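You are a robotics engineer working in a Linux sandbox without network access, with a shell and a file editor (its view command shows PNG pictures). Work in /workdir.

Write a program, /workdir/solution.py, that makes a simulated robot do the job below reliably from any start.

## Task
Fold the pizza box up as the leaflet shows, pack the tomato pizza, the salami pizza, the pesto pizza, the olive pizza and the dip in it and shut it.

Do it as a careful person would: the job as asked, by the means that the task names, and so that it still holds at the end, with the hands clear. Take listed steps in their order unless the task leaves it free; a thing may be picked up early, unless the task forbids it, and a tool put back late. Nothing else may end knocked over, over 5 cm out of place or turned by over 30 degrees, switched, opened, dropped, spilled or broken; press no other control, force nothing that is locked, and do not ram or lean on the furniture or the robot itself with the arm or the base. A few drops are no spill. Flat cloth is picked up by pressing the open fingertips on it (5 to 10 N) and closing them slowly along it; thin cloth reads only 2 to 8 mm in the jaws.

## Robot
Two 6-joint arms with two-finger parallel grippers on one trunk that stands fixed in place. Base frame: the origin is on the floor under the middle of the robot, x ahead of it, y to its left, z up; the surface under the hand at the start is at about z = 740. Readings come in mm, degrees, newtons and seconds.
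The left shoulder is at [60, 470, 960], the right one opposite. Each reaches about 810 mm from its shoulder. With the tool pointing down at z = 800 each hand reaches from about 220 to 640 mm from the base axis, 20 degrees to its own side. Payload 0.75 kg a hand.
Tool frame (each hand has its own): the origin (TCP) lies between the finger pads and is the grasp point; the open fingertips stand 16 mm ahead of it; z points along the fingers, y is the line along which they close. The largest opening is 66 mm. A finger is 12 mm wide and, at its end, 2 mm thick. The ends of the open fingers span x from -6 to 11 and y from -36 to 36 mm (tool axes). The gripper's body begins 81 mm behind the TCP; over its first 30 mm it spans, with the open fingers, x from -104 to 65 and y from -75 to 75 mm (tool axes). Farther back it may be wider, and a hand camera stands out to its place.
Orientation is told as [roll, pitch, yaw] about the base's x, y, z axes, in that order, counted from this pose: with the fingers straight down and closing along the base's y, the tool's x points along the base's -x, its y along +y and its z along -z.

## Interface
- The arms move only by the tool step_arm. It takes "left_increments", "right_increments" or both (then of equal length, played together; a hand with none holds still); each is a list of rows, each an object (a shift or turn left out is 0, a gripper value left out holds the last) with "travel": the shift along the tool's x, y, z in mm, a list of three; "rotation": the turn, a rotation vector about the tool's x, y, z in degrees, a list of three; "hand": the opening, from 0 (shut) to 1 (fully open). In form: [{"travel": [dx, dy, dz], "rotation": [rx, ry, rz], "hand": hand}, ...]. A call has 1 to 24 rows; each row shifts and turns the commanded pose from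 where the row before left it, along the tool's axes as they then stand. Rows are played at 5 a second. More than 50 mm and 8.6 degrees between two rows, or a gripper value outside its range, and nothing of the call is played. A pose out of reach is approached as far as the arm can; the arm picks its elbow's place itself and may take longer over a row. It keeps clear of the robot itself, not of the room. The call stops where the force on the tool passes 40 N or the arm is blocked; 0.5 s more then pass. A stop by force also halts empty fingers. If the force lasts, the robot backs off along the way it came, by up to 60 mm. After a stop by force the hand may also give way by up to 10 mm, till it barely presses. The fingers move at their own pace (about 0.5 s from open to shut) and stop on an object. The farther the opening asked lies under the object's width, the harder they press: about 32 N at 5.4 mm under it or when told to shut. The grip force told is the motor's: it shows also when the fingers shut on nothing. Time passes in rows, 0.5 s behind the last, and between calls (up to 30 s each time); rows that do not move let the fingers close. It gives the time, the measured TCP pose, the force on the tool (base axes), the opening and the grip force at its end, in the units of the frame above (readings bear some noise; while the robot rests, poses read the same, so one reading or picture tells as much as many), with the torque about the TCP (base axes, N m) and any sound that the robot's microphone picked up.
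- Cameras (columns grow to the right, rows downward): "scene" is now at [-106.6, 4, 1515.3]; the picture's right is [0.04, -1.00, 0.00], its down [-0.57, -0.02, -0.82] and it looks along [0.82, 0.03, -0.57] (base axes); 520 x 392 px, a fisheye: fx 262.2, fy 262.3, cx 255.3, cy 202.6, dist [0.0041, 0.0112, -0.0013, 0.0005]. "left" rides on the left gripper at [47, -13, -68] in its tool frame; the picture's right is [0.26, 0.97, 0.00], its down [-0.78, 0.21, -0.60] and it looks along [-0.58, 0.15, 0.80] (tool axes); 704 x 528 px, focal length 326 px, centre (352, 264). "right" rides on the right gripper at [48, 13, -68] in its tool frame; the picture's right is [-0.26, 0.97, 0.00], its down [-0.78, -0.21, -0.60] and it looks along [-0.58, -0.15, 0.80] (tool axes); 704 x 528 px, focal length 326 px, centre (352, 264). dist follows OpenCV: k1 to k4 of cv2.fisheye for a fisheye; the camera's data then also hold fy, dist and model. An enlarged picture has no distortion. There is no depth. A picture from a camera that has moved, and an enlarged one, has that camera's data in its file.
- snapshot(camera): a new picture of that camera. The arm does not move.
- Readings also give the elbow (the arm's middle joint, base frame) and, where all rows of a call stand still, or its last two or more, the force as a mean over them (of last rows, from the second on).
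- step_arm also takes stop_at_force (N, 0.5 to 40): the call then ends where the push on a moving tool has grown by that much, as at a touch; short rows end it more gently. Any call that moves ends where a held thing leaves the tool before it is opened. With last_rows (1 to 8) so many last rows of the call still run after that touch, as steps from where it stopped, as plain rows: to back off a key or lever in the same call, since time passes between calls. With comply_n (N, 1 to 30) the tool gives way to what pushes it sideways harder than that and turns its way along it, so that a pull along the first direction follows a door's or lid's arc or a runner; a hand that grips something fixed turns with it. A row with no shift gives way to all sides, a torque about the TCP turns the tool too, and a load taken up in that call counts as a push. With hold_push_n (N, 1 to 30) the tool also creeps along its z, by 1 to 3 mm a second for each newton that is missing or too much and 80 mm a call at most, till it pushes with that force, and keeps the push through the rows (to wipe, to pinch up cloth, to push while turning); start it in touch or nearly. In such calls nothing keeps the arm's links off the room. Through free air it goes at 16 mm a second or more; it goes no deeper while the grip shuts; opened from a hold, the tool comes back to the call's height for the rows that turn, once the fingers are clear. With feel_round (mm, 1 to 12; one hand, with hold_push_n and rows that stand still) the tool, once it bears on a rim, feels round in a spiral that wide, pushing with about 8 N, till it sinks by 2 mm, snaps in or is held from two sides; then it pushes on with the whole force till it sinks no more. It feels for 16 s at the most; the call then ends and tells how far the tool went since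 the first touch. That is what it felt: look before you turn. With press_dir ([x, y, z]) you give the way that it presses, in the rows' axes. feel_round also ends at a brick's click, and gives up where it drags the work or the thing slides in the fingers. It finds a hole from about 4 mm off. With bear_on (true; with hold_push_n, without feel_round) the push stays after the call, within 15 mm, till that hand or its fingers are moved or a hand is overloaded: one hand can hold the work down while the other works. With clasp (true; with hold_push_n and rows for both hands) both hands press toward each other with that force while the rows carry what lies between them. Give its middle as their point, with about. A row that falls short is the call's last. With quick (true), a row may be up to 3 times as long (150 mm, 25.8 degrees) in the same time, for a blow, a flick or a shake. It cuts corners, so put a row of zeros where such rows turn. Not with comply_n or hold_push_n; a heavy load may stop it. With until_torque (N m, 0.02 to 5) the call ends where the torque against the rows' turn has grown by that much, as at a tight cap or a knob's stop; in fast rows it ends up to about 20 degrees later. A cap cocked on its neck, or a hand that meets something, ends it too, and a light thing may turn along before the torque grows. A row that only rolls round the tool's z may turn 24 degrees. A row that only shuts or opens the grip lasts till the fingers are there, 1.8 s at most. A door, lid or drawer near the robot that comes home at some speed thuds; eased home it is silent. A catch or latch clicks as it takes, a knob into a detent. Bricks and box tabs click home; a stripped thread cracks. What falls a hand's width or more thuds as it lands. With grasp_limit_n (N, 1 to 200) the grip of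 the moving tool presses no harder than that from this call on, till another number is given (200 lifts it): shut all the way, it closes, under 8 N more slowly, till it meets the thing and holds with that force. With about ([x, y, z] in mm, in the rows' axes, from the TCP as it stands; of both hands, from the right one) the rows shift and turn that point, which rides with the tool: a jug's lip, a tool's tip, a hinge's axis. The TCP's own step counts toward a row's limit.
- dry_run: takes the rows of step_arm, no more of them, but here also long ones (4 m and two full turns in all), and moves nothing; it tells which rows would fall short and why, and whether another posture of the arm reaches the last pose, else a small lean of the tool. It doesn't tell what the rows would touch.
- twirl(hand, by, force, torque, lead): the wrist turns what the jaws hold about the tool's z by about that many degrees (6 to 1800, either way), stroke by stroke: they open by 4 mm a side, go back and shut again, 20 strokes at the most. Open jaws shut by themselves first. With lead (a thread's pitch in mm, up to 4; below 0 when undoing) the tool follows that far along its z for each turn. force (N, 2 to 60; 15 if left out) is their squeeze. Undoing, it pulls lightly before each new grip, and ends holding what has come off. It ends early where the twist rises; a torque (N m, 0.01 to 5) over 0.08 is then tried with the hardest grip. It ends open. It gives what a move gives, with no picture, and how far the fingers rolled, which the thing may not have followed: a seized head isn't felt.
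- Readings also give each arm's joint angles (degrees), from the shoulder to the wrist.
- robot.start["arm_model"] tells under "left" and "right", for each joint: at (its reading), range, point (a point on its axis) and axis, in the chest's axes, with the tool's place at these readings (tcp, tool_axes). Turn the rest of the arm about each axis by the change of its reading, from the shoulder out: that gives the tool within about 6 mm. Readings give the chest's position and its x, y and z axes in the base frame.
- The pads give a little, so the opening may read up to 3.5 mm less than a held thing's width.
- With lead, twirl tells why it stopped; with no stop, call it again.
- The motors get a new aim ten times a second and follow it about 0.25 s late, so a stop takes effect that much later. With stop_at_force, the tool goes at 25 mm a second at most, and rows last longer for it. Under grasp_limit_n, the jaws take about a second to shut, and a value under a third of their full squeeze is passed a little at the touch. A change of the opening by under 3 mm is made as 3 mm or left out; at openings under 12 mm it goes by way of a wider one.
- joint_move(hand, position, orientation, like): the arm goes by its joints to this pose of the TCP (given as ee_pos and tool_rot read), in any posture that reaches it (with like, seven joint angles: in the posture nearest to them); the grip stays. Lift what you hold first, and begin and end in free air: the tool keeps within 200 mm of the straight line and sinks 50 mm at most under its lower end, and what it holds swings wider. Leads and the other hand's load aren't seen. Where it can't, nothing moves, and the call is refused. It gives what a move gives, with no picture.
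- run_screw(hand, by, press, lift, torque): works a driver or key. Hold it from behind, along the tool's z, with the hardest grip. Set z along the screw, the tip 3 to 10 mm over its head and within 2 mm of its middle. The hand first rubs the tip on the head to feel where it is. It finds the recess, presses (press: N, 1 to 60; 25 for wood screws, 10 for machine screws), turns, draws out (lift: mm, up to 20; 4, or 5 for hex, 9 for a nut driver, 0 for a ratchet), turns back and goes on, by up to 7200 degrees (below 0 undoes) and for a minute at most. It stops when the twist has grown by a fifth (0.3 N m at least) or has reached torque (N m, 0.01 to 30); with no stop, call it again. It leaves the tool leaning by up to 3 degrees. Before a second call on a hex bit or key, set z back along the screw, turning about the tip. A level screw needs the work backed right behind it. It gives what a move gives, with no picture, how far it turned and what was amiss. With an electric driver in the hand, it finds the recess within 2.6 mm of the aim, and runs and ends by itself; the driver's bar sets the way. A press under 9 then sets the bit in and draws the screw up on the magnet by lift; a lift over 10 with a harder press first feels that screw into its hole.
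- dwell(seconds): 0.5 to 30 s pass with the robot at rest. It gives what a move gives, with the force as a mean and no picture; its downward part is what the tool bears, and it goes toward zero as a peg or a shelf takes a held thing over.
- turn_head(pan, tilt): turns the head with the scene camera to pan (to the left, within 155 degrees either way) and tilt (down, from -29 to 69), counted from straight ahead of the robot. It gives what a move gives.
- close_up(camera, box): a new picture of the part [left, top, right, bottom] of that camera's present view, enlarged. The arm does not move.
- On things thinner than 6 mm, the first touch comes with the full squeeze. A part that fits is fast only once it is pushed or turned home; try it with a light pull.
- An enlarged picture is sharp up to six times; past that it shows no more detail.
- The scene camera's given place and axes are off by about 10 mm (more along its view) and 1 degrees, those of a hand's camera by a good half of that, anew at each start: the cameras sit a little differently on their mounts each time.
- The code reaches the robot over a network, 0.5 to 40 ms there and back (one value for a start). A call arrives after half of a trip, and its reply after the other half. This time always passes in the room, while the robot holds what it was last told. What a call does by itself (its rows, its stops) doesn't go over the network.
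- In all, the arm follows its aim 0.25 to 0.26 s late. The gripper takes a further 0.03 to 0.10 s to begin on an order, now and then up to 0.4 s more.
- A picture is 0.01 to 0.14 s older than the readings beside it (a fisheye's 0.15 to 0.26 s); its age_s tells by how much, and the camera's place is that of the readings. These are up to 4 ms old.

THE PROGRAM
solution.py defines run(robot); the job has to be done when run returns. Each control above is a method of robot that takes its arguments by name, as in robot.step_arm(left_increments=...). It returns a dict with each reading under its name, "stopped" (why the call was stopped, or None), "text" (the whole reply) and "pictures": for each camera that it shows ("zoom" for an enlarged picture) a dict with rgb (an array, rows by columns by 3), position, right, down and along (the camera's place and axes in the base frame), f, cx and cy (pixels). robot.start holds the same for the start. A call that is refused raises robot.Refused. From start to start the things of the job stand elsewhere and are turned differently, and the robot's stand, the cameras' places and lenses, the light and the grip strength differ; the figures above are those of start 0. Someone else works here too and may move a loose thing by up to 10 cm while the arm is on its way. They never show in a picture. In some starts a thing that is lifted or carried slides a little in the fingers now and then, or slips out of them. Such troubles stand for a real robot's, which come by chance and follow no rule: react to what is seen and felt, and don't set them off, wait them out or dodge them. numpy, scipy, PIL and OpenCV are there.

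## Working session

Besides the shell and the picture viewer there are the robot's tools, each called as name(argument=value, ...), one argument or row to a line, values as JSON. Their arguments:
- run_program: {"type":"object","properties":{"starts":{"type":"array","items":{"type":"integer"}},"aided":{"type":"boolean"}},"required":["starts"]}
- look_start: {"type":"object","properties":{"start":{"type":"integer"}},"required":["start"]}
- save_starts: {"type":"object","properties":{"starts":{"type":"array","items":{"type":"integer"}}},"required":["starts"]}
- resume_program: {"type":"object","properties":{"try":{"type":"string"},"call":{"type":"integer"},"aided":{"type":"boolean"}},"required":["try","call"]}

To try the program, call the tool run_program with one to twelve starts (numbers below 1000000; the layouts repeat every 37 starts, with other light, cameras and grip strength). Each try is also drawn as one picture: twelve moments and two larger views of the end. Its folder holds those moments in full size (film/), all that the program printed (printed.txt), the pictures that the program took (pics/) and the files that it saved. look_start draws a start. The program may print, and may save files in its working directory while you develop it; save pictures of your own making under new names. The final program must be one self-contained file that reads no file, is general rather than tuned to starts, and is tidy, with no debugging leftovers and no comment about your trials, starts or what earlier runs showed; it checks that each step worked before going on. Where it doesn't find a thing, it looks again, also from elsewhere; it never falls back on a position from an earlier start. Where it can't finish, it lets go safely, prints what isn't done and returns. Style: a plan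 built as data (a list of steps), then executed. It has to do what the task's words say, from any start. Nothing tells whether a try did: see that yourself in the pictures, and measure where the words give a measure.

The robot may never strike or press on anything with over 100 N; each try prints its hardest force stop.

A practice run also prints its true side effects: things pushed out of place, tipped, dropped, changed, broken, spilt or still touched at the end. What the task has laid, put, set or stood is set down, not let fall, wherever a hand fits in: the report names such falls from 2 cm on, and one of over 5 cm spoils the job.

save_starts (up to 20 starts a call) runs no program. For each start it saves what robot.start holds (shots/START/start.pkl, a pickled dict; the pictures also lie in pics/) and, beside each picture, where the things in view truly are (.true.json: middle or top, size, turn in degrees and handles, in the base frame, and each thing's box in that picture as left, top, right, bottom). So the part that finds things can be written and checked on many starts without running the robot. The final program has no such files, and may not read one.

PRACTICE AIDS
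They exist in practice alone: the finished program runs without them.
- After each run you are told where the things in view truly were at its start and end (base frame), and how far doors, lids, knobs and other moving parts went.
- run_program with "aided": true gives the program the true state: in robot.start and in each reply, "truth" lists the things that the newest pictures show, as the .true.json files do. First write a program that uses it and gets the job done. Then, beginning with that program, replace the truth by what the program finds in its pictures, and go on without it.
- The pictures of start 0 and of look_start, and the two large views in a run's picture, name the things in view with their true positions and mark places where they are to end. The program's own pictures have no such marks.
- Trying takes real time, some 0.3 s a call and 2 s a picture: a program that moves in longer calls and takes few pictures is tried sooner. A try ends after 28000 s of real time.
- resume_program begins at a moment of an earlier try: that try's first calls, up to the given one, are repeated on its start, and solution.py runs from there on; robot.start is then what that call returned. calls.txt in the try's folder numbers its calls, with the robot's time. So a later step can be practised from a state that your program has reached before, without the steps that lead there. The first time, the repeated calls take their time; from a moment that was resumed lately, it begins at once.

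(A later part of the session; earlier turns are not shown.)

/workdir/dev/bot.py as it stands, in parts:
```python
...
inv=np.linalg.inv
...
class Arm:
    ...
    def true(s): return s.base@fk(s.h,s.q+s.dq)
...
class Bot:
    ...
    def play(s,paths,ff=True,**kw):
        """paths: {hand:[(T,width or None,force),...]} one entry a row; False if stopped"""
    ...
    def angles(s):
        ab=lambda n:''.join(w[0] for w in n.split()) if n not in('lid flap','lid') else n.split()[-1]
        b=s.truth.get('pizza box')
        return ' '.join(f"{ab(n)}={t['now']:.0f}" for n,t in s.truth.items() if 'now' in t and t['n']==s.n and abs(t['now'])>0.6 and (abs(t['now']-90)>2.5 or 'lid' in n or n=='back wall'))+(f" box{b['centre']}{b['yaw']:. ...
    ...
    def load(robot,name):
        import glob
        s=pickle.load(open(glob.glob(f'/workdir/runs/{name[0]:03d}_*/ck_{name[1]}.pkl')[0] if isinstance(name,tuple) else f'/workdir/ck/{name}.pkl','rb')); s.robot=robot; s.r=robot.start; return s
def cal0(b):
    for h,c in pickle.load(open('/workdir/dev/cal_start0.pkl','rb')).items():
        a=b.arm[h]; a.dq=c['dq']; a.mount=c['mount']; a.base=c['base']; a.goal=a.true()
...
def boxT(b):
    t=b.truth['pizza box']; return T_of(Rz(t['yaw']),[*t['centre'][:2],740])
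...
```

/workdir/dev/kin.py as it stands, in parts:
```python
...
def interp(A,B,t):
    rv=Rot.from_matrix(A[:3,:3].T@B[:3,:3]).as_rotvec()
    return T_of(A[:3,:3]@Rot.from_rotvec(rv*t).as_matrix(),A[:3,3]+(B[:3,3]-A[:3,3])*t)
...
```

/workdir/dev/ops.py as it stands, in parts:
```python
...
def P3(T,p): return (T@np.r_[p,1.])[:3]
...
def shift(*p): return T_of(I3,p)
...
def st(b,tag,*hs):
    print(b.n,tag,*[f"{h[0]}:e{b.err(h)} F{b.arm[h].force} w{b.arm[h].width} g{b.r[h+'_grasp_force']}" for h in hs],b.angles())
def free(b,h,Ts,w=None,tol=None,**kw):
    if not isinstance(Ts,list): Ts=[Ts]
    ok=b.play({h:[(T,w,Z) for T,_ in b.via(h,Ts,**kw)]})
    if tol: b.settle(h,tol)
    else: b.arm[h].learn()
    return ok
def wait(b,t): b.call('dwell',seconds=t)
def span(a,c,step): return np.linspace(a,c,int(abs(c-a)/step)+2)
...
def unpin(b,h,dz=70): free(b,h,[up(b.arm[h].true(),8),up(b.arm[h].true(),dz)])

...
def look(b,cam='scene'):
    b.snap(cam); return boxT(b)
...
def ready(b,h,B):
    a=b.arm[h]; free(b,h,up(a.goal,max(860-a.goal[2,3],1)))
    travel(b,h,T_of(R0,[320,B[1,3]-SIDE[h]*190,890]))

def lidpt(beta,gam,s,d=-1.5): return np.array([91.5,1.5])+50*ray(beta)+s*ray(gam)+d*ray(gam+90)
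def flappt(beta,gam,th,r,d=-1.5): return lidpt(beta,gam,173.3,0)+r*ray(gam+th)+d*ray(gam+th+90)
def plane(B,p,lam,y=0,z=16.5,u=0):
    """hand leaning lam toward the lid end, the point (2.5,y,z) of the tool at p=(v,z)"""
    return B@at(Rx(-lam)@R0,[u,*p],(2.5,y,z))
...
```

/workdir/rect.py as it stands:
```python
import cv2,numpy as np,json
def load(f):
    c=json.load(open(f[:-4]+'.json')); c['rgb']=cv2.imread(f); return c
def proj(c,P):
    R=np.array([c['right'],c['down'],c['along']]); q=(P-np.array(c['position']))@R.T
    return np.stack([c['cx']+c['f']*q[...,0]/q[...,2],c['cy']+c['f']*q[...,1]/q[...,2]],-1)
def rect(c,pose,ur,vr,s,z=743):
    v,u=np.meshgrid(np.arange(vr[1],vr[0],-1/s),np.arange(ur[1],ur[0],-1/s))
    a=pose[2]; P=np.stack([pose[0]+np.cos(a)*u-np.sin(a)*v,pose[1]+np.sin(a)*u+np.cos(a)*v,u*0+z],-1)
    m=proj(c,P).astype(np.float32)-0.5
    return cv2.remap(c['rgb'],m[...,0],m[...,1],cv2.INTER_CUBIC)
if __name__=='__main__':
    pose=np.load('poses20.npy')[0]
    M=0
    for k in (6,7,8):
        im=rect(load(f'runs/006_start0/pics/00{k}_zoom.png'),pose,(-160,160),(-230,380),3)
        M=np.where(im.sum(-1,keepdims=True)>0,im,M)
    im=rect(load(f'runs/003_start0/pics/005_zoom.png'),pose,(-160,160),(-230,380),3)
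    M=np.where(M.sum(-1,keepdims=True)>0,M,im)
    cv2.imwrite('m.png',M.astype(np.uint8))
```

resume_program(
  try="runs/059_start0",
  call=611,
  aided=true,
)

```text
start 0: the program ran to its end; ended at 1114 s after 94 calls; force stops 0; side effects: supper box lid is still touched; picture: runs/062_start0/film.png
truly, at the start (base frame, mm): pizza box middle [361.0, -110.0, 741.0], turned -4.0 degrees; tomato pizza middle [613.0, 162.0, 759.0], turned -91.0 degrees; pizza box inside top [361.0, -108.0, 743.0], turned -4.0 degrees; salami pizza middle [606.0, 64.0, 759.0], turned -96.0 degrees; pesto pizza middle [599.0, -34.0, 759.0], turned -92.0 degrees; olive pizza middle [592.0, -131.0, 759.0], turned -97.0 degrees; dip middle [586.0, -222.0, 763.0], turned -94.0 degrees; pizza box lid middle [378.0, 118.0, 741.0], turned to 0.0 degrees (shut 90.0, open 0.0); pizza box left lid wing middle [277.0, 129.0, 741.0], turned to 0.0 degrees (shut 90.0, open 0.0); pizza box front wall middle [352.0, -226.0, 741.0], turned to -0.0 degrees (shut 90.0, open 0.0); pizza box left side middle [250.0, -101.0, 741.0], turned to 0.0 degrees (shut 90.0, open 0.0); pizza box back wall middle [370.0, 7.0, 741.0], turned to -0.0 degrees (shut 90.0, open 0.0); pizza box left front ear middle [241.0, -218.0, 741.0], turned to -0.0 degrees (shut 90.0, open 0.0); pizza box wall top middle [350.0, -254.0, 741.0], turned to -0.0 degrees (shut 90.0, open 0.0); pizza box left back ear middle [259.0, 15.0, 741.0], turned to 0.0 degrees (shut 90.0, open 0.0); pizza box lid flap middle [387.0, 225.0, 741.0], turned to 0.0 degrees (shut 90.0, open 0.0)
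truly, at the end (base frame, mm): pizza box middle [340.0, -27.0, 741.0], turned -1.0 degrees; tomato pizza middle [613.0, 162.0, 759.0], turned -91.0 degrees; pizza box inside top [340.0, -26.0, 743.0], turned -1.0 degrees; salami pizza middle [606.0, 64.0, 759.0], turned -96.0 degrees; pesto pizza middle [599.0, -34.0, 759.0], turned -92.0 degrees; olive pizza middle [592.0, -131.0, 759.0], turned -97.0 degrees; dip middle [586.0, -222.0, 763.0], turned -94.0 degrees; pizza box lid middle [342.0, 74.0, 869.0], turned to 43.9 degrees (shut 90.0, open 0.0); pizza box right lid wing middle [421.0, 54.0, 868.0], turned to 96.9 degrees (shut 90.0, open 0.0); pizza box left lid wing middle [261.0, 56.0, 868.0], turned to 93.9 degrees (shut 90.0, open 0.0); pizza box lid flap middle [341.0, 37.0, 957.0], turned to 68.1 degrees (shut 90.0, open 0.0); pizza box back wall middle [342.0, 78.0, 763.0], turned to 57.4 degrees (shut 90.0, open 0.0); pizza box wall top middle [339.0, -116.0, 792.0], turned to 90.0 degrees (shut 90.0, open 0.0); pizza box front wall middle [339.0, -119.0, 767.0], turned to 89.4 degrees (shut 90.0, open 0.0); pizza box inner wall middle [339.0, -112.0, 767.0], turned to 89.2 degrees (shut 90.0, open 0.0); pizza box right side middle [427.0, -28.0, 767.0], turned to 89.5 degrees (shut 90.0, open 0.0)
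truly, parts that move: pizza box lid turns from 90 (shut) to 0 (open) degrees: 0 at the start, -0.6 to 70 on the way, 43.9 at the end; pizza box left lid wing turns from 90 (shut) to 0 (open) degrees: 0 at the start, 0 to 159.5 on the way, 93.9 at the end; pizza box front wall turns from 90 (shut) to 0 (open) degrees: -0 at the start, -0 to 89.5 on the way, 89.4 at the end; pizza box left side turns from 90 (shut) to 0 (open) degrees: 0 at the start, 0 to 91.4 on the way, 91.4 at the end; pizza box back wall turns from 90 (shut) to 0 (open) degrees: -0 at the start, -0 to 90.5 on the way, 57.4 at the end; pizza box left front ear turns from 90 (shut) to 0 (open) degrees: -0 at the start, -0 to -0 on the way, -0 at the end; pizza box wall top turns from 90 (shut) to 0 (open) degrees: -0 at the start, -0 to 90.1 on the way, 90 at the end; pizza box left back ear turns from 90 (shut) to 0 (open) degrees: 0 at the start, 0 to 0 on the way, 0 at the end
23 flap=48 rlw=97 box[341.0, -24.0, 741.0]0 t0
665 lift l:e[2.9 3.4 1.1] F[-1.9  3.6 -0.2] w40.0 g0.4 lid=14 bw=54 flap=53 rlw=97 box[341.0, -24.0, 741.0]0 t0
666 lift l:e[4.5 3.8 2.7] F[-1.6  5.  -0.6] w40.0 g0.1 lid=13 bw=86 flap=54 rlw=97 box[341.0, -24.0, 741.0]0 t0
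668 lid l:e[-0.6  1.4  0.4] F[0.5 0.3 0.8] w40.0 g0.0 bw=36 flap=45 rlw=97 box[341.0, -24.0, 741.0]0 t0
669 lid l:e[-0.4  1.9  0.3] F[-1.  -0.4 -2.7] w40.0 g0.0 bw=35 flap=43 rlw=97 box[341.0, -24.0, 741.0]0 t0
llw=94 flap=43 rlw=97 box[340.0, -25.0, 741.0]0 t0
679 pin r:e[-0.2 -0.6  0.7] F[ 2.9  0.5 16.4] w0.0 g24.1 llw=94 flap=43 rlw=97 box[340.0, -25.0, 742.0]0 t0
682 swing[ 40.  160.   75.   -1.5] l:e[-0.1 -0.9  0.1] F[ 1.5  0.8 -3. ] w54.0 g0.0 llw=94 flap=43 rlw=97 box[340.0, -25.0, 742.0]0 t0
683 swing[ 60.  130.   68.   -1.5] l:e[ 0.7 -0.5  1. ] F[-0.6 -0.2 -1.8] w54.0 g0.0 lid=2 llw=94 flap=43 rlw=97 box[340.0, -25.0, 742.0]0 t0
684 swing[ 88.  100.   58.   -1.5] l:e[1.  0.1 0.2] F[-2.   2.7  0.6] w54.0 g0.0 lid=5 llw=94 bw=85 flap=43 rlw=97 box[340.0, -25.0, 742.0]0 t0
685 swing[112.   45.   51.   -1.5] l:e[4.3 0.1 0.7] F[-1.6  5.3  3.9] w54.0 g0.1 lid=22 llw=94 bw=90 rlw=97 box[340.0, -25.0, 742.0]0 t0
686 swing[128.  45.  51.  -1.] l:e[4.  0.3 0.6] F[-3.1  5.   1.9] w54.0 g0.0 lid=38 llw=94 bw=90 rlw=97 box[340.0, -25.0, 742.0]0 t0
687 swing[140.  45.  51.  -1.] l:e[4.5 0.8 0.7] F[-4.2  8.5  4.3] w54.5 g1.6 lid=49 llw=94 bw=90 flap=43 rlw=97 box[340.0, -25.0, 741.0]0 t0
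688 swing[155.  45.  38.  -1.] l:e[ 5.  -0.2  1.9] F[-0.2  3.1 -1. ] w53.8 g0.1 lid=64 llw=94 bw=90 flap=43 rlw=97 box[340.0, -25.0, 742.0]0 t0
693 flap r:e[0.1 2.9 3.3] F[-2.4 -4.8  2.6] w0.0 g24.5 lid=63 llw=94 flap=87 rlw=97 box[341.0, -28.0, 741.0]0 t0
694 flap r:e[0.3 3.2 2.7] F[-2.4 -5.3  1.3] w0.0 g24.5 lid=63 llw=94 flap=112 rlw=97 box[341.0, -28.0, 741.0]0 t0
695 flap r:e[-0.5  5.6  4.4] F[ 1.  -0.5  1.7] w0.0 g24.0 lid=60 llw=94 flap=77 rlw=97 box[341.0, -29.0, 741.0]0 t0
697 off r:e[ 1.8 -4.6 -1.6] F[-3.3 -4.4  0.2] w0.0 g24.4 lid=52 llw=94 flap=115 rlw=97 box[343.0, -32.0, 741.0]0 t0
698 press r:e[ -5.2 -12.5 -20.6] F[ 3.2 -2.5  7.4] w0.0 g24.4 lid=70 llw=94 flap=118 rlw=97 box[341.0, -33.0, 741.0]-1 t0
700 leftoff r:e[ -5.7 -12.2 -20.9] F[ 4.8 -1.2  8.8] w0.0 g24.3 lid=70 llw=94 flap=118 rlw=97 box[341.0, -33.0, 741.0]-1 t0
701 free r:e[1.7 0.8 0.3] F[ 0.1 -0.3 -1.3] w0.0 g24.1 lid=44 llw=94 flap=68 rlw=97 box[340.0, -27.0, 741.0]-1 t0
lid=44 llw=94 bw=57 flap=68 rlw=97 box[340.0, -27.0, 741.0]-1 t0
```

```bash
cd /workdir && cat runs/062_start0/printed.txt | cut -c1-170 | head -14
```

```text
622 run 3,20 5,22 4,22 6,21 1,20 [0. 0. 0.]
623 top A [-22.8  -0.6   4.6] F [ 2.3 -2.6 22.4] w 7.2 g 14.7 llw=160 flap=45 rlw=92 box[386.0, -56.0, 742.0]-1 t0
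637 run 7,11 2,14 -3,23 -6,24 -4,23 [ 0.   0.  -0.3]
638 top A [-25.8   1.4   4.4] F [-4.2 -1.  22.4] w 7.9 g 0.0 llw=94 flap=45 rlw=162 box[391.0, -57.0, 742.0]-1 t0
llw=94 flap=45 rlw=97 box[395.0, -56.0, 741.0]-1 t0
664 lift l:e[ 0.   3.5 -0. ] F[-0.6  0.7 -2.5] w40.0 g0.5 lid=14 bw=23 flap=48 rlw=97 box[341.0, -24.0, 741.0]0 t0
665 lift l:e[2.9 3.4 1.1] F[-1.9  3.6 -0.2] w40.0 g0.4 lid=14 bw=54 flap=53 rlw=97 box[341.0, -24.0, 741.0]0 t0
666 lift l:e[4.5 3.8 2.7] F[-1.6  5.  -0.6] w40.0 g0.1 lid=13 bw=86 flap=54 rlw=97 box[341.0, -24.0, 741.0]0 t0
668 lid l:e[-0.6  1.4  0.4] F[0.5 0.3 0.8] w40.0 g0.0 bw=36 flap=45 rlw=97 box[341.0, -24.0, 741.0]0 t0
669 lid l:e[-0.4  1.9  0.3] F[-1.  -0.4 -2.7] w40.0 g0.0 bw=35 flap=43 rlw=97 box[341.0, -24.0, 741.0]0 t0
llw=94 flap=43 rlw=97 box[340.0, -25.0, 741.0]0 t0
679 pin r:e[-0.2 -0.6  0.7] F[ 2.9  0.5 16.4] w0.0 g24.1 llw=94 flap=43 rlw=97 box[340.0, -25.0, 742.0]0 t0
682 swing[ 40.  160.   75.   -1.5] l:e[-0.1 -0.9  0.1] F[ 1.5  0.8 -3. ] w54.0 g0.0 llw=94 flap=43 rlw=97 box[340.0, -25.0, 742.0]0 t0
683 swing[ 60.  130.   68.   -1.5] l:e[ 0.7 -0.5  1. ] F[-0.6 -0.2 -1.8] w54.0 g0.0 lid=2 llw=94 flap=43 rlw=97 box[340.0, -25.0, 742.0]0 t0
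```

```bash
cd /workdir && ls runs/062_start0/*.pkl | tail -4; cat > solution.py <<'E'
import sys
sys.path.insert(0,'/workdir/dev')
from ops import *
def go(robot):
    b=Bot.load(robot,(62,689)); h='right'; B=boxT(b)
    T=lambda z:plane(B,(-89,53+z),-45)
    L=lambda gam,d=-1:plane(B,lidpt(90,gam,45,d),np.interp(gam,[155,180],[38,19]),-27)
    F=lambda gam,th,r,d=-3:plane(B,flappt(90,gam,th,r,d),-45)
    free(b,h,[T(6),plane(B,(-125,75),-45),plane(B,(-125,140),-45),F(157,45,26,-10)],tol=1.5)
    b.play({'left':[(L(158),None,Z)]}); st(b,'lid','left')
    for k in ([(157,th,26) for th in span(45,75,6)],[(157,th,26) for th in span(81,101,6)]):
        b.play({h:[(F(*x),None,B[:3,:3]@[0,2,0]) for x in k]}); st(b,'flap',h)
    for g0,g1 in ((157,165),(165,170)):
        b.play({h:[(F(g,101,26),None) for g in span(g0,g1,2)[1:]],'left':[(L(g+2),None,[0,0,-4]) for g in span(g0,g1,2)[1:]]}); st(b,'down',h,'left')
    look(b)
    P=lambda z:plane(B,(-62,53+z),-20)
    free(b,h,[F(170,101,20,-15),plane(B,(-100,110),-35),P(45)]); st(b,'off',h)
    b.play({h:[(P(z),None,[0,0,-3]) for z in span(45,0,5)]+[(P(0),None,[0,0,-15])]}); st(b,'press',h); wait(b,5)
    free(b,'left',b.arm['left'].goal@shift(0,0,-80)); st(b,'leftoff',h)
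    unpin(b,h); st(b,'free',h); wait(b,20); ready(b,h,B); look(b); print(b.angles())
def run(robot):
    try: go(robot)
    except Stop: pass
E
```

```text
runs/062_start0/ck_673.pkl
runs/062_start0/ck_689.pkl
runs/062_start0/ck_696.pkl
runs/062_start0/ck_705.pkl
```

resume_program(
  try="runs/062_start0",
  call=689,
  aided=true,
)

```text
start 0: the program ran to its end; ended at 1116 s after 18 calls; force stops 0; side effects: supper box flap is still touched; picture: runs/063_start0/film.png
truly, at the start (base frame, mm): pizza box middle [361.0, -110.0, 741.0], turned -4.0 degrees; tomato pizza middle [613.0, 162.0, 759.0], turned -91.0 degrees; pizza box inside top [361.0, -108.0, 743.0], turned -4.0 degrees; salami pizza middle [606.0, 64.0, 759.0], turned -96.0 degrees; pesto pizza middle [599.0, -34.0, 759.0], turned -92.0 degrees; olive pizza middle [592.0, -131.0, 759.0], turned -97.0 degrees; dip middle [586.0, -222.0, 763.0], turned -94.0 degrees; pizza box lid middle [378.0, 118.0, 741.0], turned to 0.0 degrees (shut 90.0, open 0.0); pizza box left lid wing middle [277.0, 129.0, 741.0], turned to 0.0 degrees (shut 90.0, open 0.0); pizza box front wall middle [352.0, -226.0, 741.0], turned to -0.0 degrees (shut 90.0, open 0.0); pizza box left side middle [250.0, -101.0, 741.0], turned to 0.0 degrees (shut 90.0, open 0.0); pizza box back wall middle [370.0, 7.0, 741.0], turned to -0.0 degrees (shut 90.0, open 0.0); pizza box left front ear middle [241.0, -218.0, 741.0], turned to -0.0 degrees (shut 90.0, open 0.0); pizza box wall top middle [350.0, -254.0, 741.0], turned to -0.0 degrees (shut 90.0, open 0.0); pizza box left back ear middle [259.0, 15.0, 741.0], turned to 0.0 degrees (shut 90.0, open 0.0); pizza box lid flap middle [387.0,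 225.0, 741.0], turned to 0.0 degrees (shut 90.0, open 0.0)
truly, at the end (base frame, mm): tomato pizza middle [613.0, 162.0, 759.0], turned -91.0 degrees; salami pizza middle [606.0, 64.0, 759.0], turned -96.0 degrees; pesto pizza middle [599.0, -34.0, 759.0], turned -92.0 degrees; olive pizza middle [592.0, -131.0, 759.0], turned -97.0 degrees; dip middle [586.0, -222.0, 763.0], turned -94.0 degrees; pizza box lid flap middle [321.0, -211.0, 864.0], turned to -20.5 degrees (shut 90.0, open 0.0); pizza box inner wall middle [321.0, -213.0, 767.0], turned to 89.0 degrees (shut 90.0, open 0.0); pizza box lid middle [323.0, -115.0, 821.0], turned to 74.6 degrees (shut 90.0, open 0.0); pizza box left lid wing middle [241.0, -123.0, 804.0], turned to 92.4 degrees (shut 90.0, open 0.0); pizza box right lid wing middle [403.0, -126.0, 804.0], turned to 95.2 degrees (shut 90.0, open 0.0); pizza box left side middle [237.0, -127.0, 767.0], turned to 91.4 degrees (shut 90.0, open 0.0); battery barrel middle [348.0, -447.0, 783.0], turned -90.0 degrees; microphone handle middle [468.0, -457.0, 792.0], turned -90.0 degrees; cell holder middle [348.0, -487.0, 753.0], turned -90.0 degrees; serving board middle [607.0, -28.0, 745.0], turned -94.0 degrees; slim battery middle [348.0, -539.0, 769.0], turned 180.0 degrees
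truly, parts that move: pizza box lid turns from 90 (shut) to 0 (open) degrees: 0 at the start, -0.6 to 95 on the way, 74.6 at the end; pizza box left lid wing turns from 90 (shut) to 0 (open) degrees: 0 at the start, 0 to 159.5 on the way, 92.4 at the end; pizza box front wall turns from 90 (shut) to 0 (open) degrees: -0 at the start, -0 to 89.5 on the way, 89.4 at the end; pizza box left side turns from 90 (shut) to 0 (open) degrees: 0 at the start, 0 to 91.4 on the way, 91.4 at the end; pizza box back wall turns from 90 (shut) to 0 (open) degrees: -0 at the start, -0 to 90.5 on the way, 90.5 at the end; pizza box left front ear turns from 90 (shut) to 0 (open) degrees: -0 at the start, -0 to -0 on the way, -0 at the end; pizza box wall top turns from 90 (shut) to 0 (open) degrees: -0 at the start, -0 to 90.2 on the way, 90.2 at the end; pizza box left back ear turns from 90 (shut) to 0 (open) degrees: 0 at the start, 0 to 0 on the way, 0 at the end
693 lid l:e[ 5.2 -3.1  4.5] F[-2.3  1.8  3.5] w54.3 g1.1 lid=64 llw=94 flap=48 rlw=97 box[341.0, -28.0, 741.0]0 t0
694 flap r:e[0.6 0.5 1.4] F[-2.1 -5.8  2.1] w0.0 g23.8 lid=68 llw=94 flap=75 rlw=97 box[341.0, -28.0, 741.0]0 t0
695 flap r:e[ 3.  -1.9  1.9] F[-1.4 -9.7  4.1] w0.0 g23.9 lid=74 llw=94 flap=90 rlw=97 box[341.0, -28.0, 741.0]0 t0
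696 down r:e[ 1.7 -1.9 -0.4] F[-0.1 -6.6  1.3] w0.0 g24.7 l:e[ 5.2  3.2 -1.9] F[-2.7  7.2  6.9] w53.8 g0.0 lid=84 llw=94 flap=64 rlw=96 box[340.0, -23.0, 741.0]0 t0
697 down r:e[0.2 2.3 4.1] F[-1.4 -2.9  6.7] w0.0 g23.7 l:e[ 2.7  1.8 -3.1] F[-1.4  6.3  5.8] w53.8 g0.1 lid=89 llw=94 flap=21 rlw=96 box[338.0, -22.0, 741.0]0 t0
699 off r:e[-0.2 -1.6 -0.4] F[-3.2 -2.8  0. ] w0.0 g24.1 lid=87 flap=32 rlw=96 box[338.0, -22.0, 741.0]0 t0
700 press r:e[-1.1 -1.1 -0.8] F[ 4.2  5.2 18.4] w0.0 g24.4 lid=92 flap=-43 rlw=96 box[338.0, -22.0, 741.0]0 t0
702 leftoff r:e[-3.1 -3.8 -6.2] F[ 4.1  4.8 19.6] w0.0 g24.2 lid=95 flap=-64 rlw=95 box[336.0, -26.0, 742.0]0 t0
703 free r:e[ 0.1 -0.2 -1.4] F[-0.6 -0.6 -2.1] w0.0 g24.5 lid=74 flap=-24 rlw=95 box[334.0, -28.0, 741.0]0 t0
lid=75 llw=92 flap=-20 rlw=95 box[322.0, -129.0, 741.0]-1 t0
```

```bash
cd /workdir && cat > solution.py <<'E'
import sys
sys.path.insert(0,'/workdir/dev')
from ops import *
def go(robot):
    b=Bot.load(robot,(62,689)); h='right'; B=boxT(b); R=B[:3,:3]
    T=lambda z:plane(B,(-89,53+z),-45)
    L=lambda gam,d=-1:plane(B,lidpt(90,gam,45,d),np.interp(gam,[155,180],[38,19]),-27)
    S=lambda p:plane(B,p,-32,1.5)
    F=lambda gam,th,dv=0:S(flappt(90,gam,th,41.5)+[2+dv,-14])
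    tip=lambda h,y:P3(inv(B)@b.arm[h].true(),[2.5,y,16.5])[1:]
    free(b,h,[T(6),plane(B,(-125,65),-40),F(155,45,-12)],tol=1.5); st(b,'start',h)
    for t0,t1 in ((45,75),(75,100)):
        ths=span(t0,t1,5); f=lambda th:min((th-45)/10,3)
        b.play({h:[(F(155,th),None,R@[0,f(th),0]) for th in ths],'left':[(L(155),None,R@[0,-f(th),0]) for th in ths]}); st(b,'flap',h); print(tip(h,1.5),tip('left',27))
    p0=flappt(90,155,100,41.5)+[2,-14]
    b.play({h:[(S(p0+(np.array([-77,57])-p0)*t),None) for t in (.33,.66,1)],'left':[(L(155+5*t),None) for t in (.33,.66,1)]}); st(b,'down',h,'left'); print(tip(h,1.5),tip('left',27))
    for g in (164,168,171):
        b.play({'left':[(L(g-2),None,R@[0,-3,-5]),(L(g),None,R@[0,-3,-10])]}); st(b,'down',h,'left')
    look(b)
    P=lambda z:plane(B,(-62,53+z),-20)
    free(b,h,[S((-95,60)),plane(B,(-100,110),-30),P(45)]); st(b,'off',h)
    b.play({h:[(P(z),None,[0,0,-3]) for z in span(45,0,5)]+[(P(0),None,[0,0,-15])]}); st(b,'press',h); wait(b,5)
    free(b,'left',b.arm['left'].goal@shift(0,0,-80)); st(b,'leftoff',h)
    unpin(b,h); st(b,'free',h); wait(b,20); look(b); print(b.angles())
def run(robot):
    try: go(robot)
    except Stop: pass
E
```

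```text
(no output)
```

resume_program(
  try="runs/062_start0",
  call=689,
  aided=true,
)

```text
start 0: the program ran to its end; ended at 1113 s after 15 calls; force stops 0; side effects: none; picture: runs/064_start0/film.png
truly, at the start (base frame, mm): pizza box middle [361.0, -110.0, 741.0], turned -4.0 degrees; tomato pizza middle [613.0, 162.0, 759.0], turned -91.0 degrees; pizza box inside top [361.0, -108.0, 743.0], turned -4.0 degrees; salami pizza middle [606.0, 64.0, 759.0], turned -96.0 degrees; pesto pizza middle [599.0, -34.0, 759.0], turned -92.0 degrees; olive pizza middle [592.0, -131.0, 759.0], turned -97.0 degrees; dip middle [586.0, -222.0, 763.0], turned -94.0 degrees; pizza box lid middle [378.0, 118.0, 741.0], turned to 0.0 degrees (shut 90.0, open 0.0); pizza box left lid wing middle [277.0, 129.0, 741.0], turned to 0.0 degrees (shut 90.0, open 0.0); pizza box front wall middle [352.0, -226.0, 741.0], turned to -0.0 degrees (shut 90.0, open 0.0); pizza box left side middle [250.0, -101.0, 741.0], turned to 0.0 degrees (shut 90.0, open 0.0); pizza box back wall middle [370.0, 7.0, 741.0], turned to -0.0 degrees (shut 90.0, open 0.0); pizza box left front ear middle [241.0, -218.0, 741.0], turned to -0.0 degrees (shut 90.0, open 0.0); pizza box wall top middle [350.0, -254.0, 741.0], turned to -0.0 degrees (shut 90.0, open 0.0); pizza box left back ear middle [259.0, 15.0, 741.0], turned to 0.0 degrees (shut 90.0, open 0.0); pizza box lid flap middle [387.0, 225.0, 741.0], turned to 0.0 degrees (shut 90.0, open 0.0)
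truly, at the end (base frame, mm): tomato pizza middle [613.0, 162.0, 759.0], turned -91.0 degrees; pizza box inside top [335.0, -28.0, 743.0], turned 0.0 degrees; salami pizza middle [606.0, 64.0, 759.0], turned -96.0 degrees; pesto pizza middle [599.0, -34.0, 759.0], turned -92.0 degrees; olive pizza middle [592.0, -131.0, 759.0], turned -97.0 degrees; dip middle [586.0, -222.0, 763.0], turned -94.0 degrees; pizza box wall top middle [336.0, -118.0, 792.0], turned to 89.9 degrees (shut 90.0, open 0.0); pizza box inner wall middle [336.0, -114.0, 767.0], turned to 89.3 degrees (shut 90.0, open 0.0); pizza box back wall middle [335.0, 63.0, 767.0], turned to 87.6 degrees (shut 90.0, open 0.0); pizza box lid middle [335.0, -23.0, 788.0], turned to 94.5 degrees (shut 90.0, open 0.0); pizza box lid flap middle [336.0, -110.0, 764.0], turned to 85.2 degrees (shut 90.0, open 0.0); pizza box right lid wing middle [415.0, -25.0, 769.0], turned to 96.4 degrees (shut 90.0, open 0.0); pizza box right side middle [422.0, -29.0, 767.0], turned to 89.6 degrees (shut 90.0, open 0.0); pizza box left side middle [250.0, -30.0, 767.0], turned to 91.4 degrees (shut 90.0, open 0.0); serving board middle [607.0, -28.0, 745.0], turned -94.0 degrees; battery barrel middle [348.0, -447.0, 783.0], turned -90.0 degrees
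truly, parts that move: pizza box lid turns from 90 (shut) to 0 (open) degrees: 0 at the start, 0 to 94.5 on the way, 94.5 at the end; pizza box left lid wing turns from 90 (shut) to 0 (open) degrees: 0 at the start, 0 to 93.8 on the way, 93.8 at the end; pizza box front wall turns from 90 (shut) to 0 (open) degrees: -0 at the start, -0 to 89.4 on the way, 89.4 at the end; pizza box left side turns from 90 (shut) to 0 (open) degrees: 0 at the start, 0 to 91.4 on the way, 91.4 at the end; pizza box back wall turns from 90 (shut) to 0 (open) degrees: -0 at the start, -0 to 90.5 on the way, 87.6 at the end; pizza box left front ear turns from 90 (shut) to 0 (open) degrees: -0 at the start, -0 to -0 on the way, -0 at the end; pizza box wall top turns from 90 (shut) to 0 (open) degrees: -0 at the start, -0 to 90 on the way, 89.9 at the end; pizza box left back ear turns from 90 (shut) to 0 (open) degrees: 0 at the start, 0 to 90.1 on the way, 89.5 at the end
690 start r:e[-0.8 -0.2  0.1] F[-0.9 -0.4 -2.5] w0.0 g24.1 lid=61 bw=90 flap=43 rlw=97 box[340.0, -28.0, 741.0]0 t0
691 flap r:e[1.2 1.9 1.5] F[-2.7 -3.9  2.2] w0.0 g24.8 lid=57 bw=90 flap=71 rlw=97 box[340.0, -32.0, 741.0]0 t0
[-89.5  81.4] [88.1 44.7]
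692 flap r:e[1.4 1.4 0.9] F[-2.9 -4.9  1.6] w0.0 g24.6 lid=56 bw=90 flap=98 rlw=97 box[340.0, -32.0, 741.0]0 t0
[-74.4  71.9] [87.9 45.8]
693 down r:e[1.2 1.6 1.1] F[ 1.3 -0.6  1.6] w0.0 g24.4 l:e[ 5.3 -5.5  8.1] F[-1.3  4.4  4. ] w54.1 g0.3 lid=61 bw=90 flap=101 rlw=97 box[340.0, -32.0, 741.0]0 t0
[-75.4  58.1] [88.5 45.2]
694 down r:e[ 0.6  0.  -1.7] F[ 0.5 -3.5 -1.5] w0.0 g24.1 l:e[ 4.6 -3.4  5.7] F[-1.9  3.9 15.9] w54.9 g2.8 lid=71 bw=87 flap=104 rlw=97 box[340.0, -32.0, 741.0]0 t0
695 down r:e[ 0.6 -0.2 -2.1] F[ 0.4 -1.7 -1.1] w0.0 g24.2 l:e[ 4.4 -3.   5.9] F[ 1.9  3.5 13.5] w54.9 g2.1 lid=76 bw=86 flap=107 rlw=97 box[340.0, -32.0, 741.0]0 t0
696 down r:e[ 0.4 -0.4 -2.6] F[-0.2 -3.5 -2.6] w0.0 g24.4 l:e[ 3.2 -2.6  1.8] F[-1.   5.5 13.9] w54.6 g2.4 lid=83 bw=87 flap=110 rlw=97 box[339.0, -29.0, 741.0]0 t0
698 off r:e[ 1.2 -2.1 -0.4] F[-3.5 -3.4 -0.2] w0.0 g24.6 lid=94 bw=88 flap=85 rlw=96 box[336.0, -29.0, 741.0]0 t0
699 press r:e[-1.4 -2.9 -5.7] F[ 4.3  4.8 18.5] w0.0 g24.6 lid=94 bw=88 flap=85 rlw=96 box[336.0, -29.0, 741.0]0 t0
701 leftoff r:e[-1.4 -3.5 -5.8] F[ 3.9  1.9 21.9] w0.0 g24.0 lid=94 llw=94 bw=88 flap=86 rlw=96 box[336.0, -29.0, 741.0]1 t0
702 free r:e[ 0.8 -0.3 -1. ] F[-0.3 -1.  -2.1] w0.0 g24.3 lid=94 bw=88 flap=85 rlw=96 box[335.0, -30.0, 742.0]0 t0
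lid=94 bw=88 flap=85 rlw=96 box[335.0, -30.0, 742.0]0 t0
```

```bash
cd /workdir && ls . dev && cat dev/vis0.py && wc -l cal*.py geo.py rect.py && cat cal4.py
```

```text
.:
cal0.pkl
cal0b.pkl
cal1.py
cal2.py
cal3.py
cal4.py
ck
dev
fr.py
fr2.py
geo.py
gv.py
last.sh
lay.py
lib0.py
m.png
m2.png
mont.py
pics
poses20.npy
rect.py
runs
shots
solution.py
st.py
start0
summ.py
t1.py

dev:
__pycache__
bot.py
cal.py
cal_start0.pkl
geom.py
kin.py
ops.py
ops_old.py
vis0.py
import numpy as np,cv2
from kin import *
from scipy.optimize import least_squares
HALF=[(64.5,356.5),(76.5,316),(81.5,315),(81.5,308.5),(122.5,292.5),(122.5,195),(116,183),(107,169),(97,158.5),(88,152.5),(81.5,150.5),(81.5,146.3),(89.6,146.3),(123,146.3),(132.7,127),(132.7,90),(135,90),(135,-90),(132.7,-90),(132.7,-129),(123,-148.5),(89.6,-148.5),(88,-142.5),(84.5,-142.5),(81.5,-197),(66,-197),(64,-200.3),(32,-200.3),(30,-197)]
OUT=np.array(HALF+[(-u,v) for u,v in HALF[::-1]],float)
def samples(step=4):
    P=[];N=[];I=[]
    for i in range(len(OUT)):
        a,b=OUT[i],OUT[(i+1)%len(OUT)];L=np.linalg.norm(b-a)
        if L<9: continue
        d=(b-a)/L
        for t in np.linspace(3,L-3,int(L/step)):
            P.append(a+d*t);N.append([-d[1],d[0]]);I.append(i)
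    return np.array(P),np.array(N),np.array(I)
SP,SN,SI=samples()
def camT(p): return T_of(np.array([p['right'],p['down'],p['along']]).T,p['position'])
def ortho(T):
    T=T.copy();T[:3,:3]=Rot.from_matrix(T[:3,:3]).as_matrix();return T
def proj(p,Tc,P):
    q=(P-Tc[:3,3])@Tc[:3,:3]; z=np.maximum(q[...,2],1)
    return np.stack([p['cx']+p['f']*q[...,0]/z,p['cy']+p['f']*q[...,1]/z],-1)
def samp(im,xy):
    return cv2.remap(im,(xy[...,0]-.5).astype(np.float32),(xy[...,1]-.5).astype(np.float32),cv2.INTER_LINEAR,borderValue=np.nan)
def dT(x): return T_of(Rot.from_rotvec(x[:3]/100).as_matrix(),x[3:6])
def edges(p,Tc,rad,z=2.8):
    im=cv2.GaussianBlur(p['rgb'].astype(np.float32),(0,0),0.7)
    P=np.c_[SP,np.full(len(SP),z)]; Q=np.c_[SP+np.c_[SN[:,1],-SN[:,0]],np.full(len(SP),z)]
    a=proj(p,Tc,P); t=proj(p,Tc,Q)-a; t/=np.linalg.norm(t,axis=1,keepdims=True)+1e-9; n=np.c_[-t[:,1],t[:,0]]
    o=proj(p,Tc,np.c_[SP+SN,P[:,2]])-a; n*=np.sign((o*n).sum(1))[:,None]
    s=np.arange(-rad-6,rad+6.1,0.5)
    v=samp(im,a[:,None]+n[:,None]*s[None,:,None])
    B=v[...,2]; w=(v[...,0]-B)/(v.sum(-1)+10); L=v.mean(-1)
    k=np.arange(12,len(s)-12)
    win=(w[:,k-5]+w[:,k-9])/2; wout=(w[:,k+7]+w[:,k+11])/2
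    g=(B[:,k-1]-B[:,k+1])/(B[:,k-5]+10)
    sc=np.nan_to_num(g*(wout-win>0.08)*(L[:,k-5]>55)*(L[:,k+9]>35)*(win<0.12))
    j=sc.argmax(1); r=np.arange(len(j)); best=sc[r,j]
    g=np.nan_to_num(g);jm=np.clip(j,1,len(k)-2); d=(g[r,jm-1]-g[r,jm+1])/(2*(g[r,jm-1]-2*g[r,jm]+g[r,jm+1])-1e-9)
    off=s[k][j]+0.5*np.clip(d,-1,1)
    ok=(best>0.06)&(((P-Tc[:3,3])@Tc[:3,2])>20)
    return P[ok],(a+n*off[:,None])[ok],n[ok],np.nonzero(ok)[0]
def fit(p,Tc):
    for rad in (40,25,15,8,4,3):
        P,m,n,i=edges(p,Tc,rad)
        if len(P)<20: return Tc,None
        f=lambda x:np.r_[((proj(p,Tc@dT(x),P)-m)*n).sum(1),x*0.01*rad/3]
        r=least_squares(f,np.zeros(6),loss='cauchy',f_scale=rad/6)
        Tc=Tc@dT(r.x)
    return Tc,(P,m,n,i,r.fun[:-6])
def draw(p,Tc,e=None):
    im=p['rgb'][...,::-1].copy()
    for q in proj(p,Tc,np.c_[SP,np.full(len(SP),2.8)]):
        if abs(q).max()<3000: cv2.circle(im,(int(q[0]),int(q[1])),1,(0,0,255),-1)
    if e:
        for q in e[1]: cv2.circle(im,(int(q[0]),int(q[1])),1,(0,255,0),-1)
    return im
  14 cal1.py
  31 cal2.py
  24 cal3.py
  29 cal4.py
  26 geo.py
  20 rect.py
 144 total
import sys,pickle,json;sys.path.insert(0,'dev')
from vis0 import *
np.set_printoptions(precision=2,suppress=True,linewidth=200)
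X,out=pickle.load(open('cal0b.pkl','rb'))
CAL={}
for hh in SIDE:
    D=[o for o in out if o[0]==hh]
    mounts=[np.linalg.inv(pose(rd,h))@ortho(camT(p)) for h,rd,p,Ct,e in D]
    mount=T_of(Rot.from_matrix([m[:3,:3] for m in mounts]).mean().as_matrix(),np.mean([m[:3,3] for m in mounts],0))
    print(mount)
    def f(x):
        r=[]
        for h,rd,p,Ct,e in D:
            q=ik(h,pose(rd,h))
            C=T_of(Rot.from_rotvec(x[12:15]/100).as_matrix(),x[15:18])@fk(h,q+x[:6])@mount@dT(x[6:12])
            E=np.linalg.inv(C)@Ct; tip=np.linalg.inv(mount)[:3,3]
            r.append(np.r_[Rot.from_matrix(E[:3,:3]).as_rotvec(degrees=True)*3,C[:3,:3]@(E[:3,:3]@tip+E[:3,3]-tip)])
        return np.r_[np.ravel(r),x[:12]*0.1,x[12:]*1]
    R=least_squares(f,np.zeros(18),loss='soft_l1'); print(R.x,np.sqrt((R.fun[:-18].reshape(-1,6)**2).mean(0)))
    CAL[hh]=dict(dq=R.x[:6],mount=mount@dT(R.x[6:12]),base=T_of(Rot.from_rotvec(R.x[12:15]/100).as_matrix(),R.x[15:18]))
    print(CAL[hh]['mount'][:3,3])
pickle.dump(CAL,open('dev/cal_start0.pkl','wb'))
def ray(h,px,y,p=dict(f=325.9,cx=352,cy=264)):
    M=CAL[h]['mount']; d=M[:3,:3]@[(px[0]-p['cx'])/p['f'],(px[1]-p['cy'])/p['f'],1]; return M[:3,3]+d*(y-M[1,3])/d[1]
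z1=json.load(open('runs/006_start0/pics/011_zoom.json'));z2=json.load(open('runs/006_start0/pics/012_zoom.json'))
s=1.1
for px in [(365,292),(414,382),(398,480),(125,480)]: print(ray('right',np.array(px)*s,-33,z1))
for px in [(280,156),(282,273),(407,480),(640,257),(397,328)]: print(ray('right',np.array(px)*s,33,z2))
for px in [(484,158),(484,191),(704,528),(704,226),(240,222),(254,249),(200,528),(0,377)]: print(px,ray('right',px,33 if px[0]>352 else -33))
```

```bash
cd /workdir; ls; ls dev; wc -l dev/*.py; cat solution.py
```

```text
cal0.pkl
cal0b.pkl
cal1.py
cal2.py
cal3.py
cal4.py
ck
dev
fr.py
fr2.py
geo.py
gv.py
last.sh
lay.py
lib0.py
m.png
m2.png
mont.py
pics
poses20.npy
rect.py
runs
shots
solution.py
st.py
start0
summ.py
t1.py
__pycache__
bot.py
cal.py
cal_start0.pkl
geom.py
kin.py
ops.py
ops_old.py
vis0.py
  131 dev/bot.py
    2 dev/cal.py
   86 dev/geom.py
   53 dev/kin.py
  210 dev/ops.py
  177 dev/ops_old.py
   56 dev/vis0.py
  715 total
import sys
sys.path.insert(0,'/workdir/dev')
from ops import *
def go(robot):
    b=Bot.load(robot,(62,689)); h='right'; B=boxT(b); R=B[:3,:3]
    T=lambda z:plane(B,(-89,53+z),-45)
    L=lambda gam,d=-1:plane(B,lidpt(90,gam,45,d),np.interp(gam,[155,180],[38,19]),-27)
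    S=lambda p:plane(B,p,-32,1.5)
    F=lambda gam,th,dv=0:S(flappt(90,gam,th,41.5)+[2+dv,-14])
    tip=lambda h,y:P3(inv(B)@b.arm[h].true(),[2.5,y,16.5])[1:]
    free(b,h,[T(6),plane(B,(-125,65),-40),F(155,45,-12)],tol=1.5); st(b,'start',h)
    for t0,t1 in ((45,75),(75,100)):
        ths=span(t0,t1,5); f=lambda th:min((th-45)/10,3)
        b.play({h:[(F(155,th),None,R@[0,f(th),0]) for th in ths],'left':[(L(155),None,R@[0,-f(th),0]) for th in ths]}); st(b,'flap',h); print(tip(h,1.5),tip('left',27))
    p0=flappt(90,155,100,41.5)+[2,-14]
    b.play({h:[(S(p0+(np.array([-77,57])-p0)*t),None) for t in (.33,.66,1)],'left':[(L(155+5*t),None) for t in (.33,.66,1)]}); st(b,'down',h,'left'); print(tip(h,1.5),tip('left',27))
    for g in (164,168,171):
        b.play({'left':[(L(g-2),None,R@[0,-3,-5]),(L(g),None,R@[0,-3,-10])]}); st(b,'down',h,'left')
    look(b)
    P=lambda z:plane(B,(-62,53+z),-20)
    free(b,h,[S((-95,60)),plane(B,(-100,110),-30),P(45)]); st(b,'off',h)
    b.play({h:[(P(z),None,[0,0,-3]) for z in span(45,0,5)]+[(P(0),None,[0,0,-15])]}); st(b,'press',h); wait(b,5)
    free(b,'left',b.arm['left'].goal@shift(0,0,-80)); st(b,'leftoff',h)
    unpin(b,h); st(b,'free',h); wait(b,20); look(b); print(b.angles())
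def run(robot):
    try: go(robot)
    except Stop: pass
```

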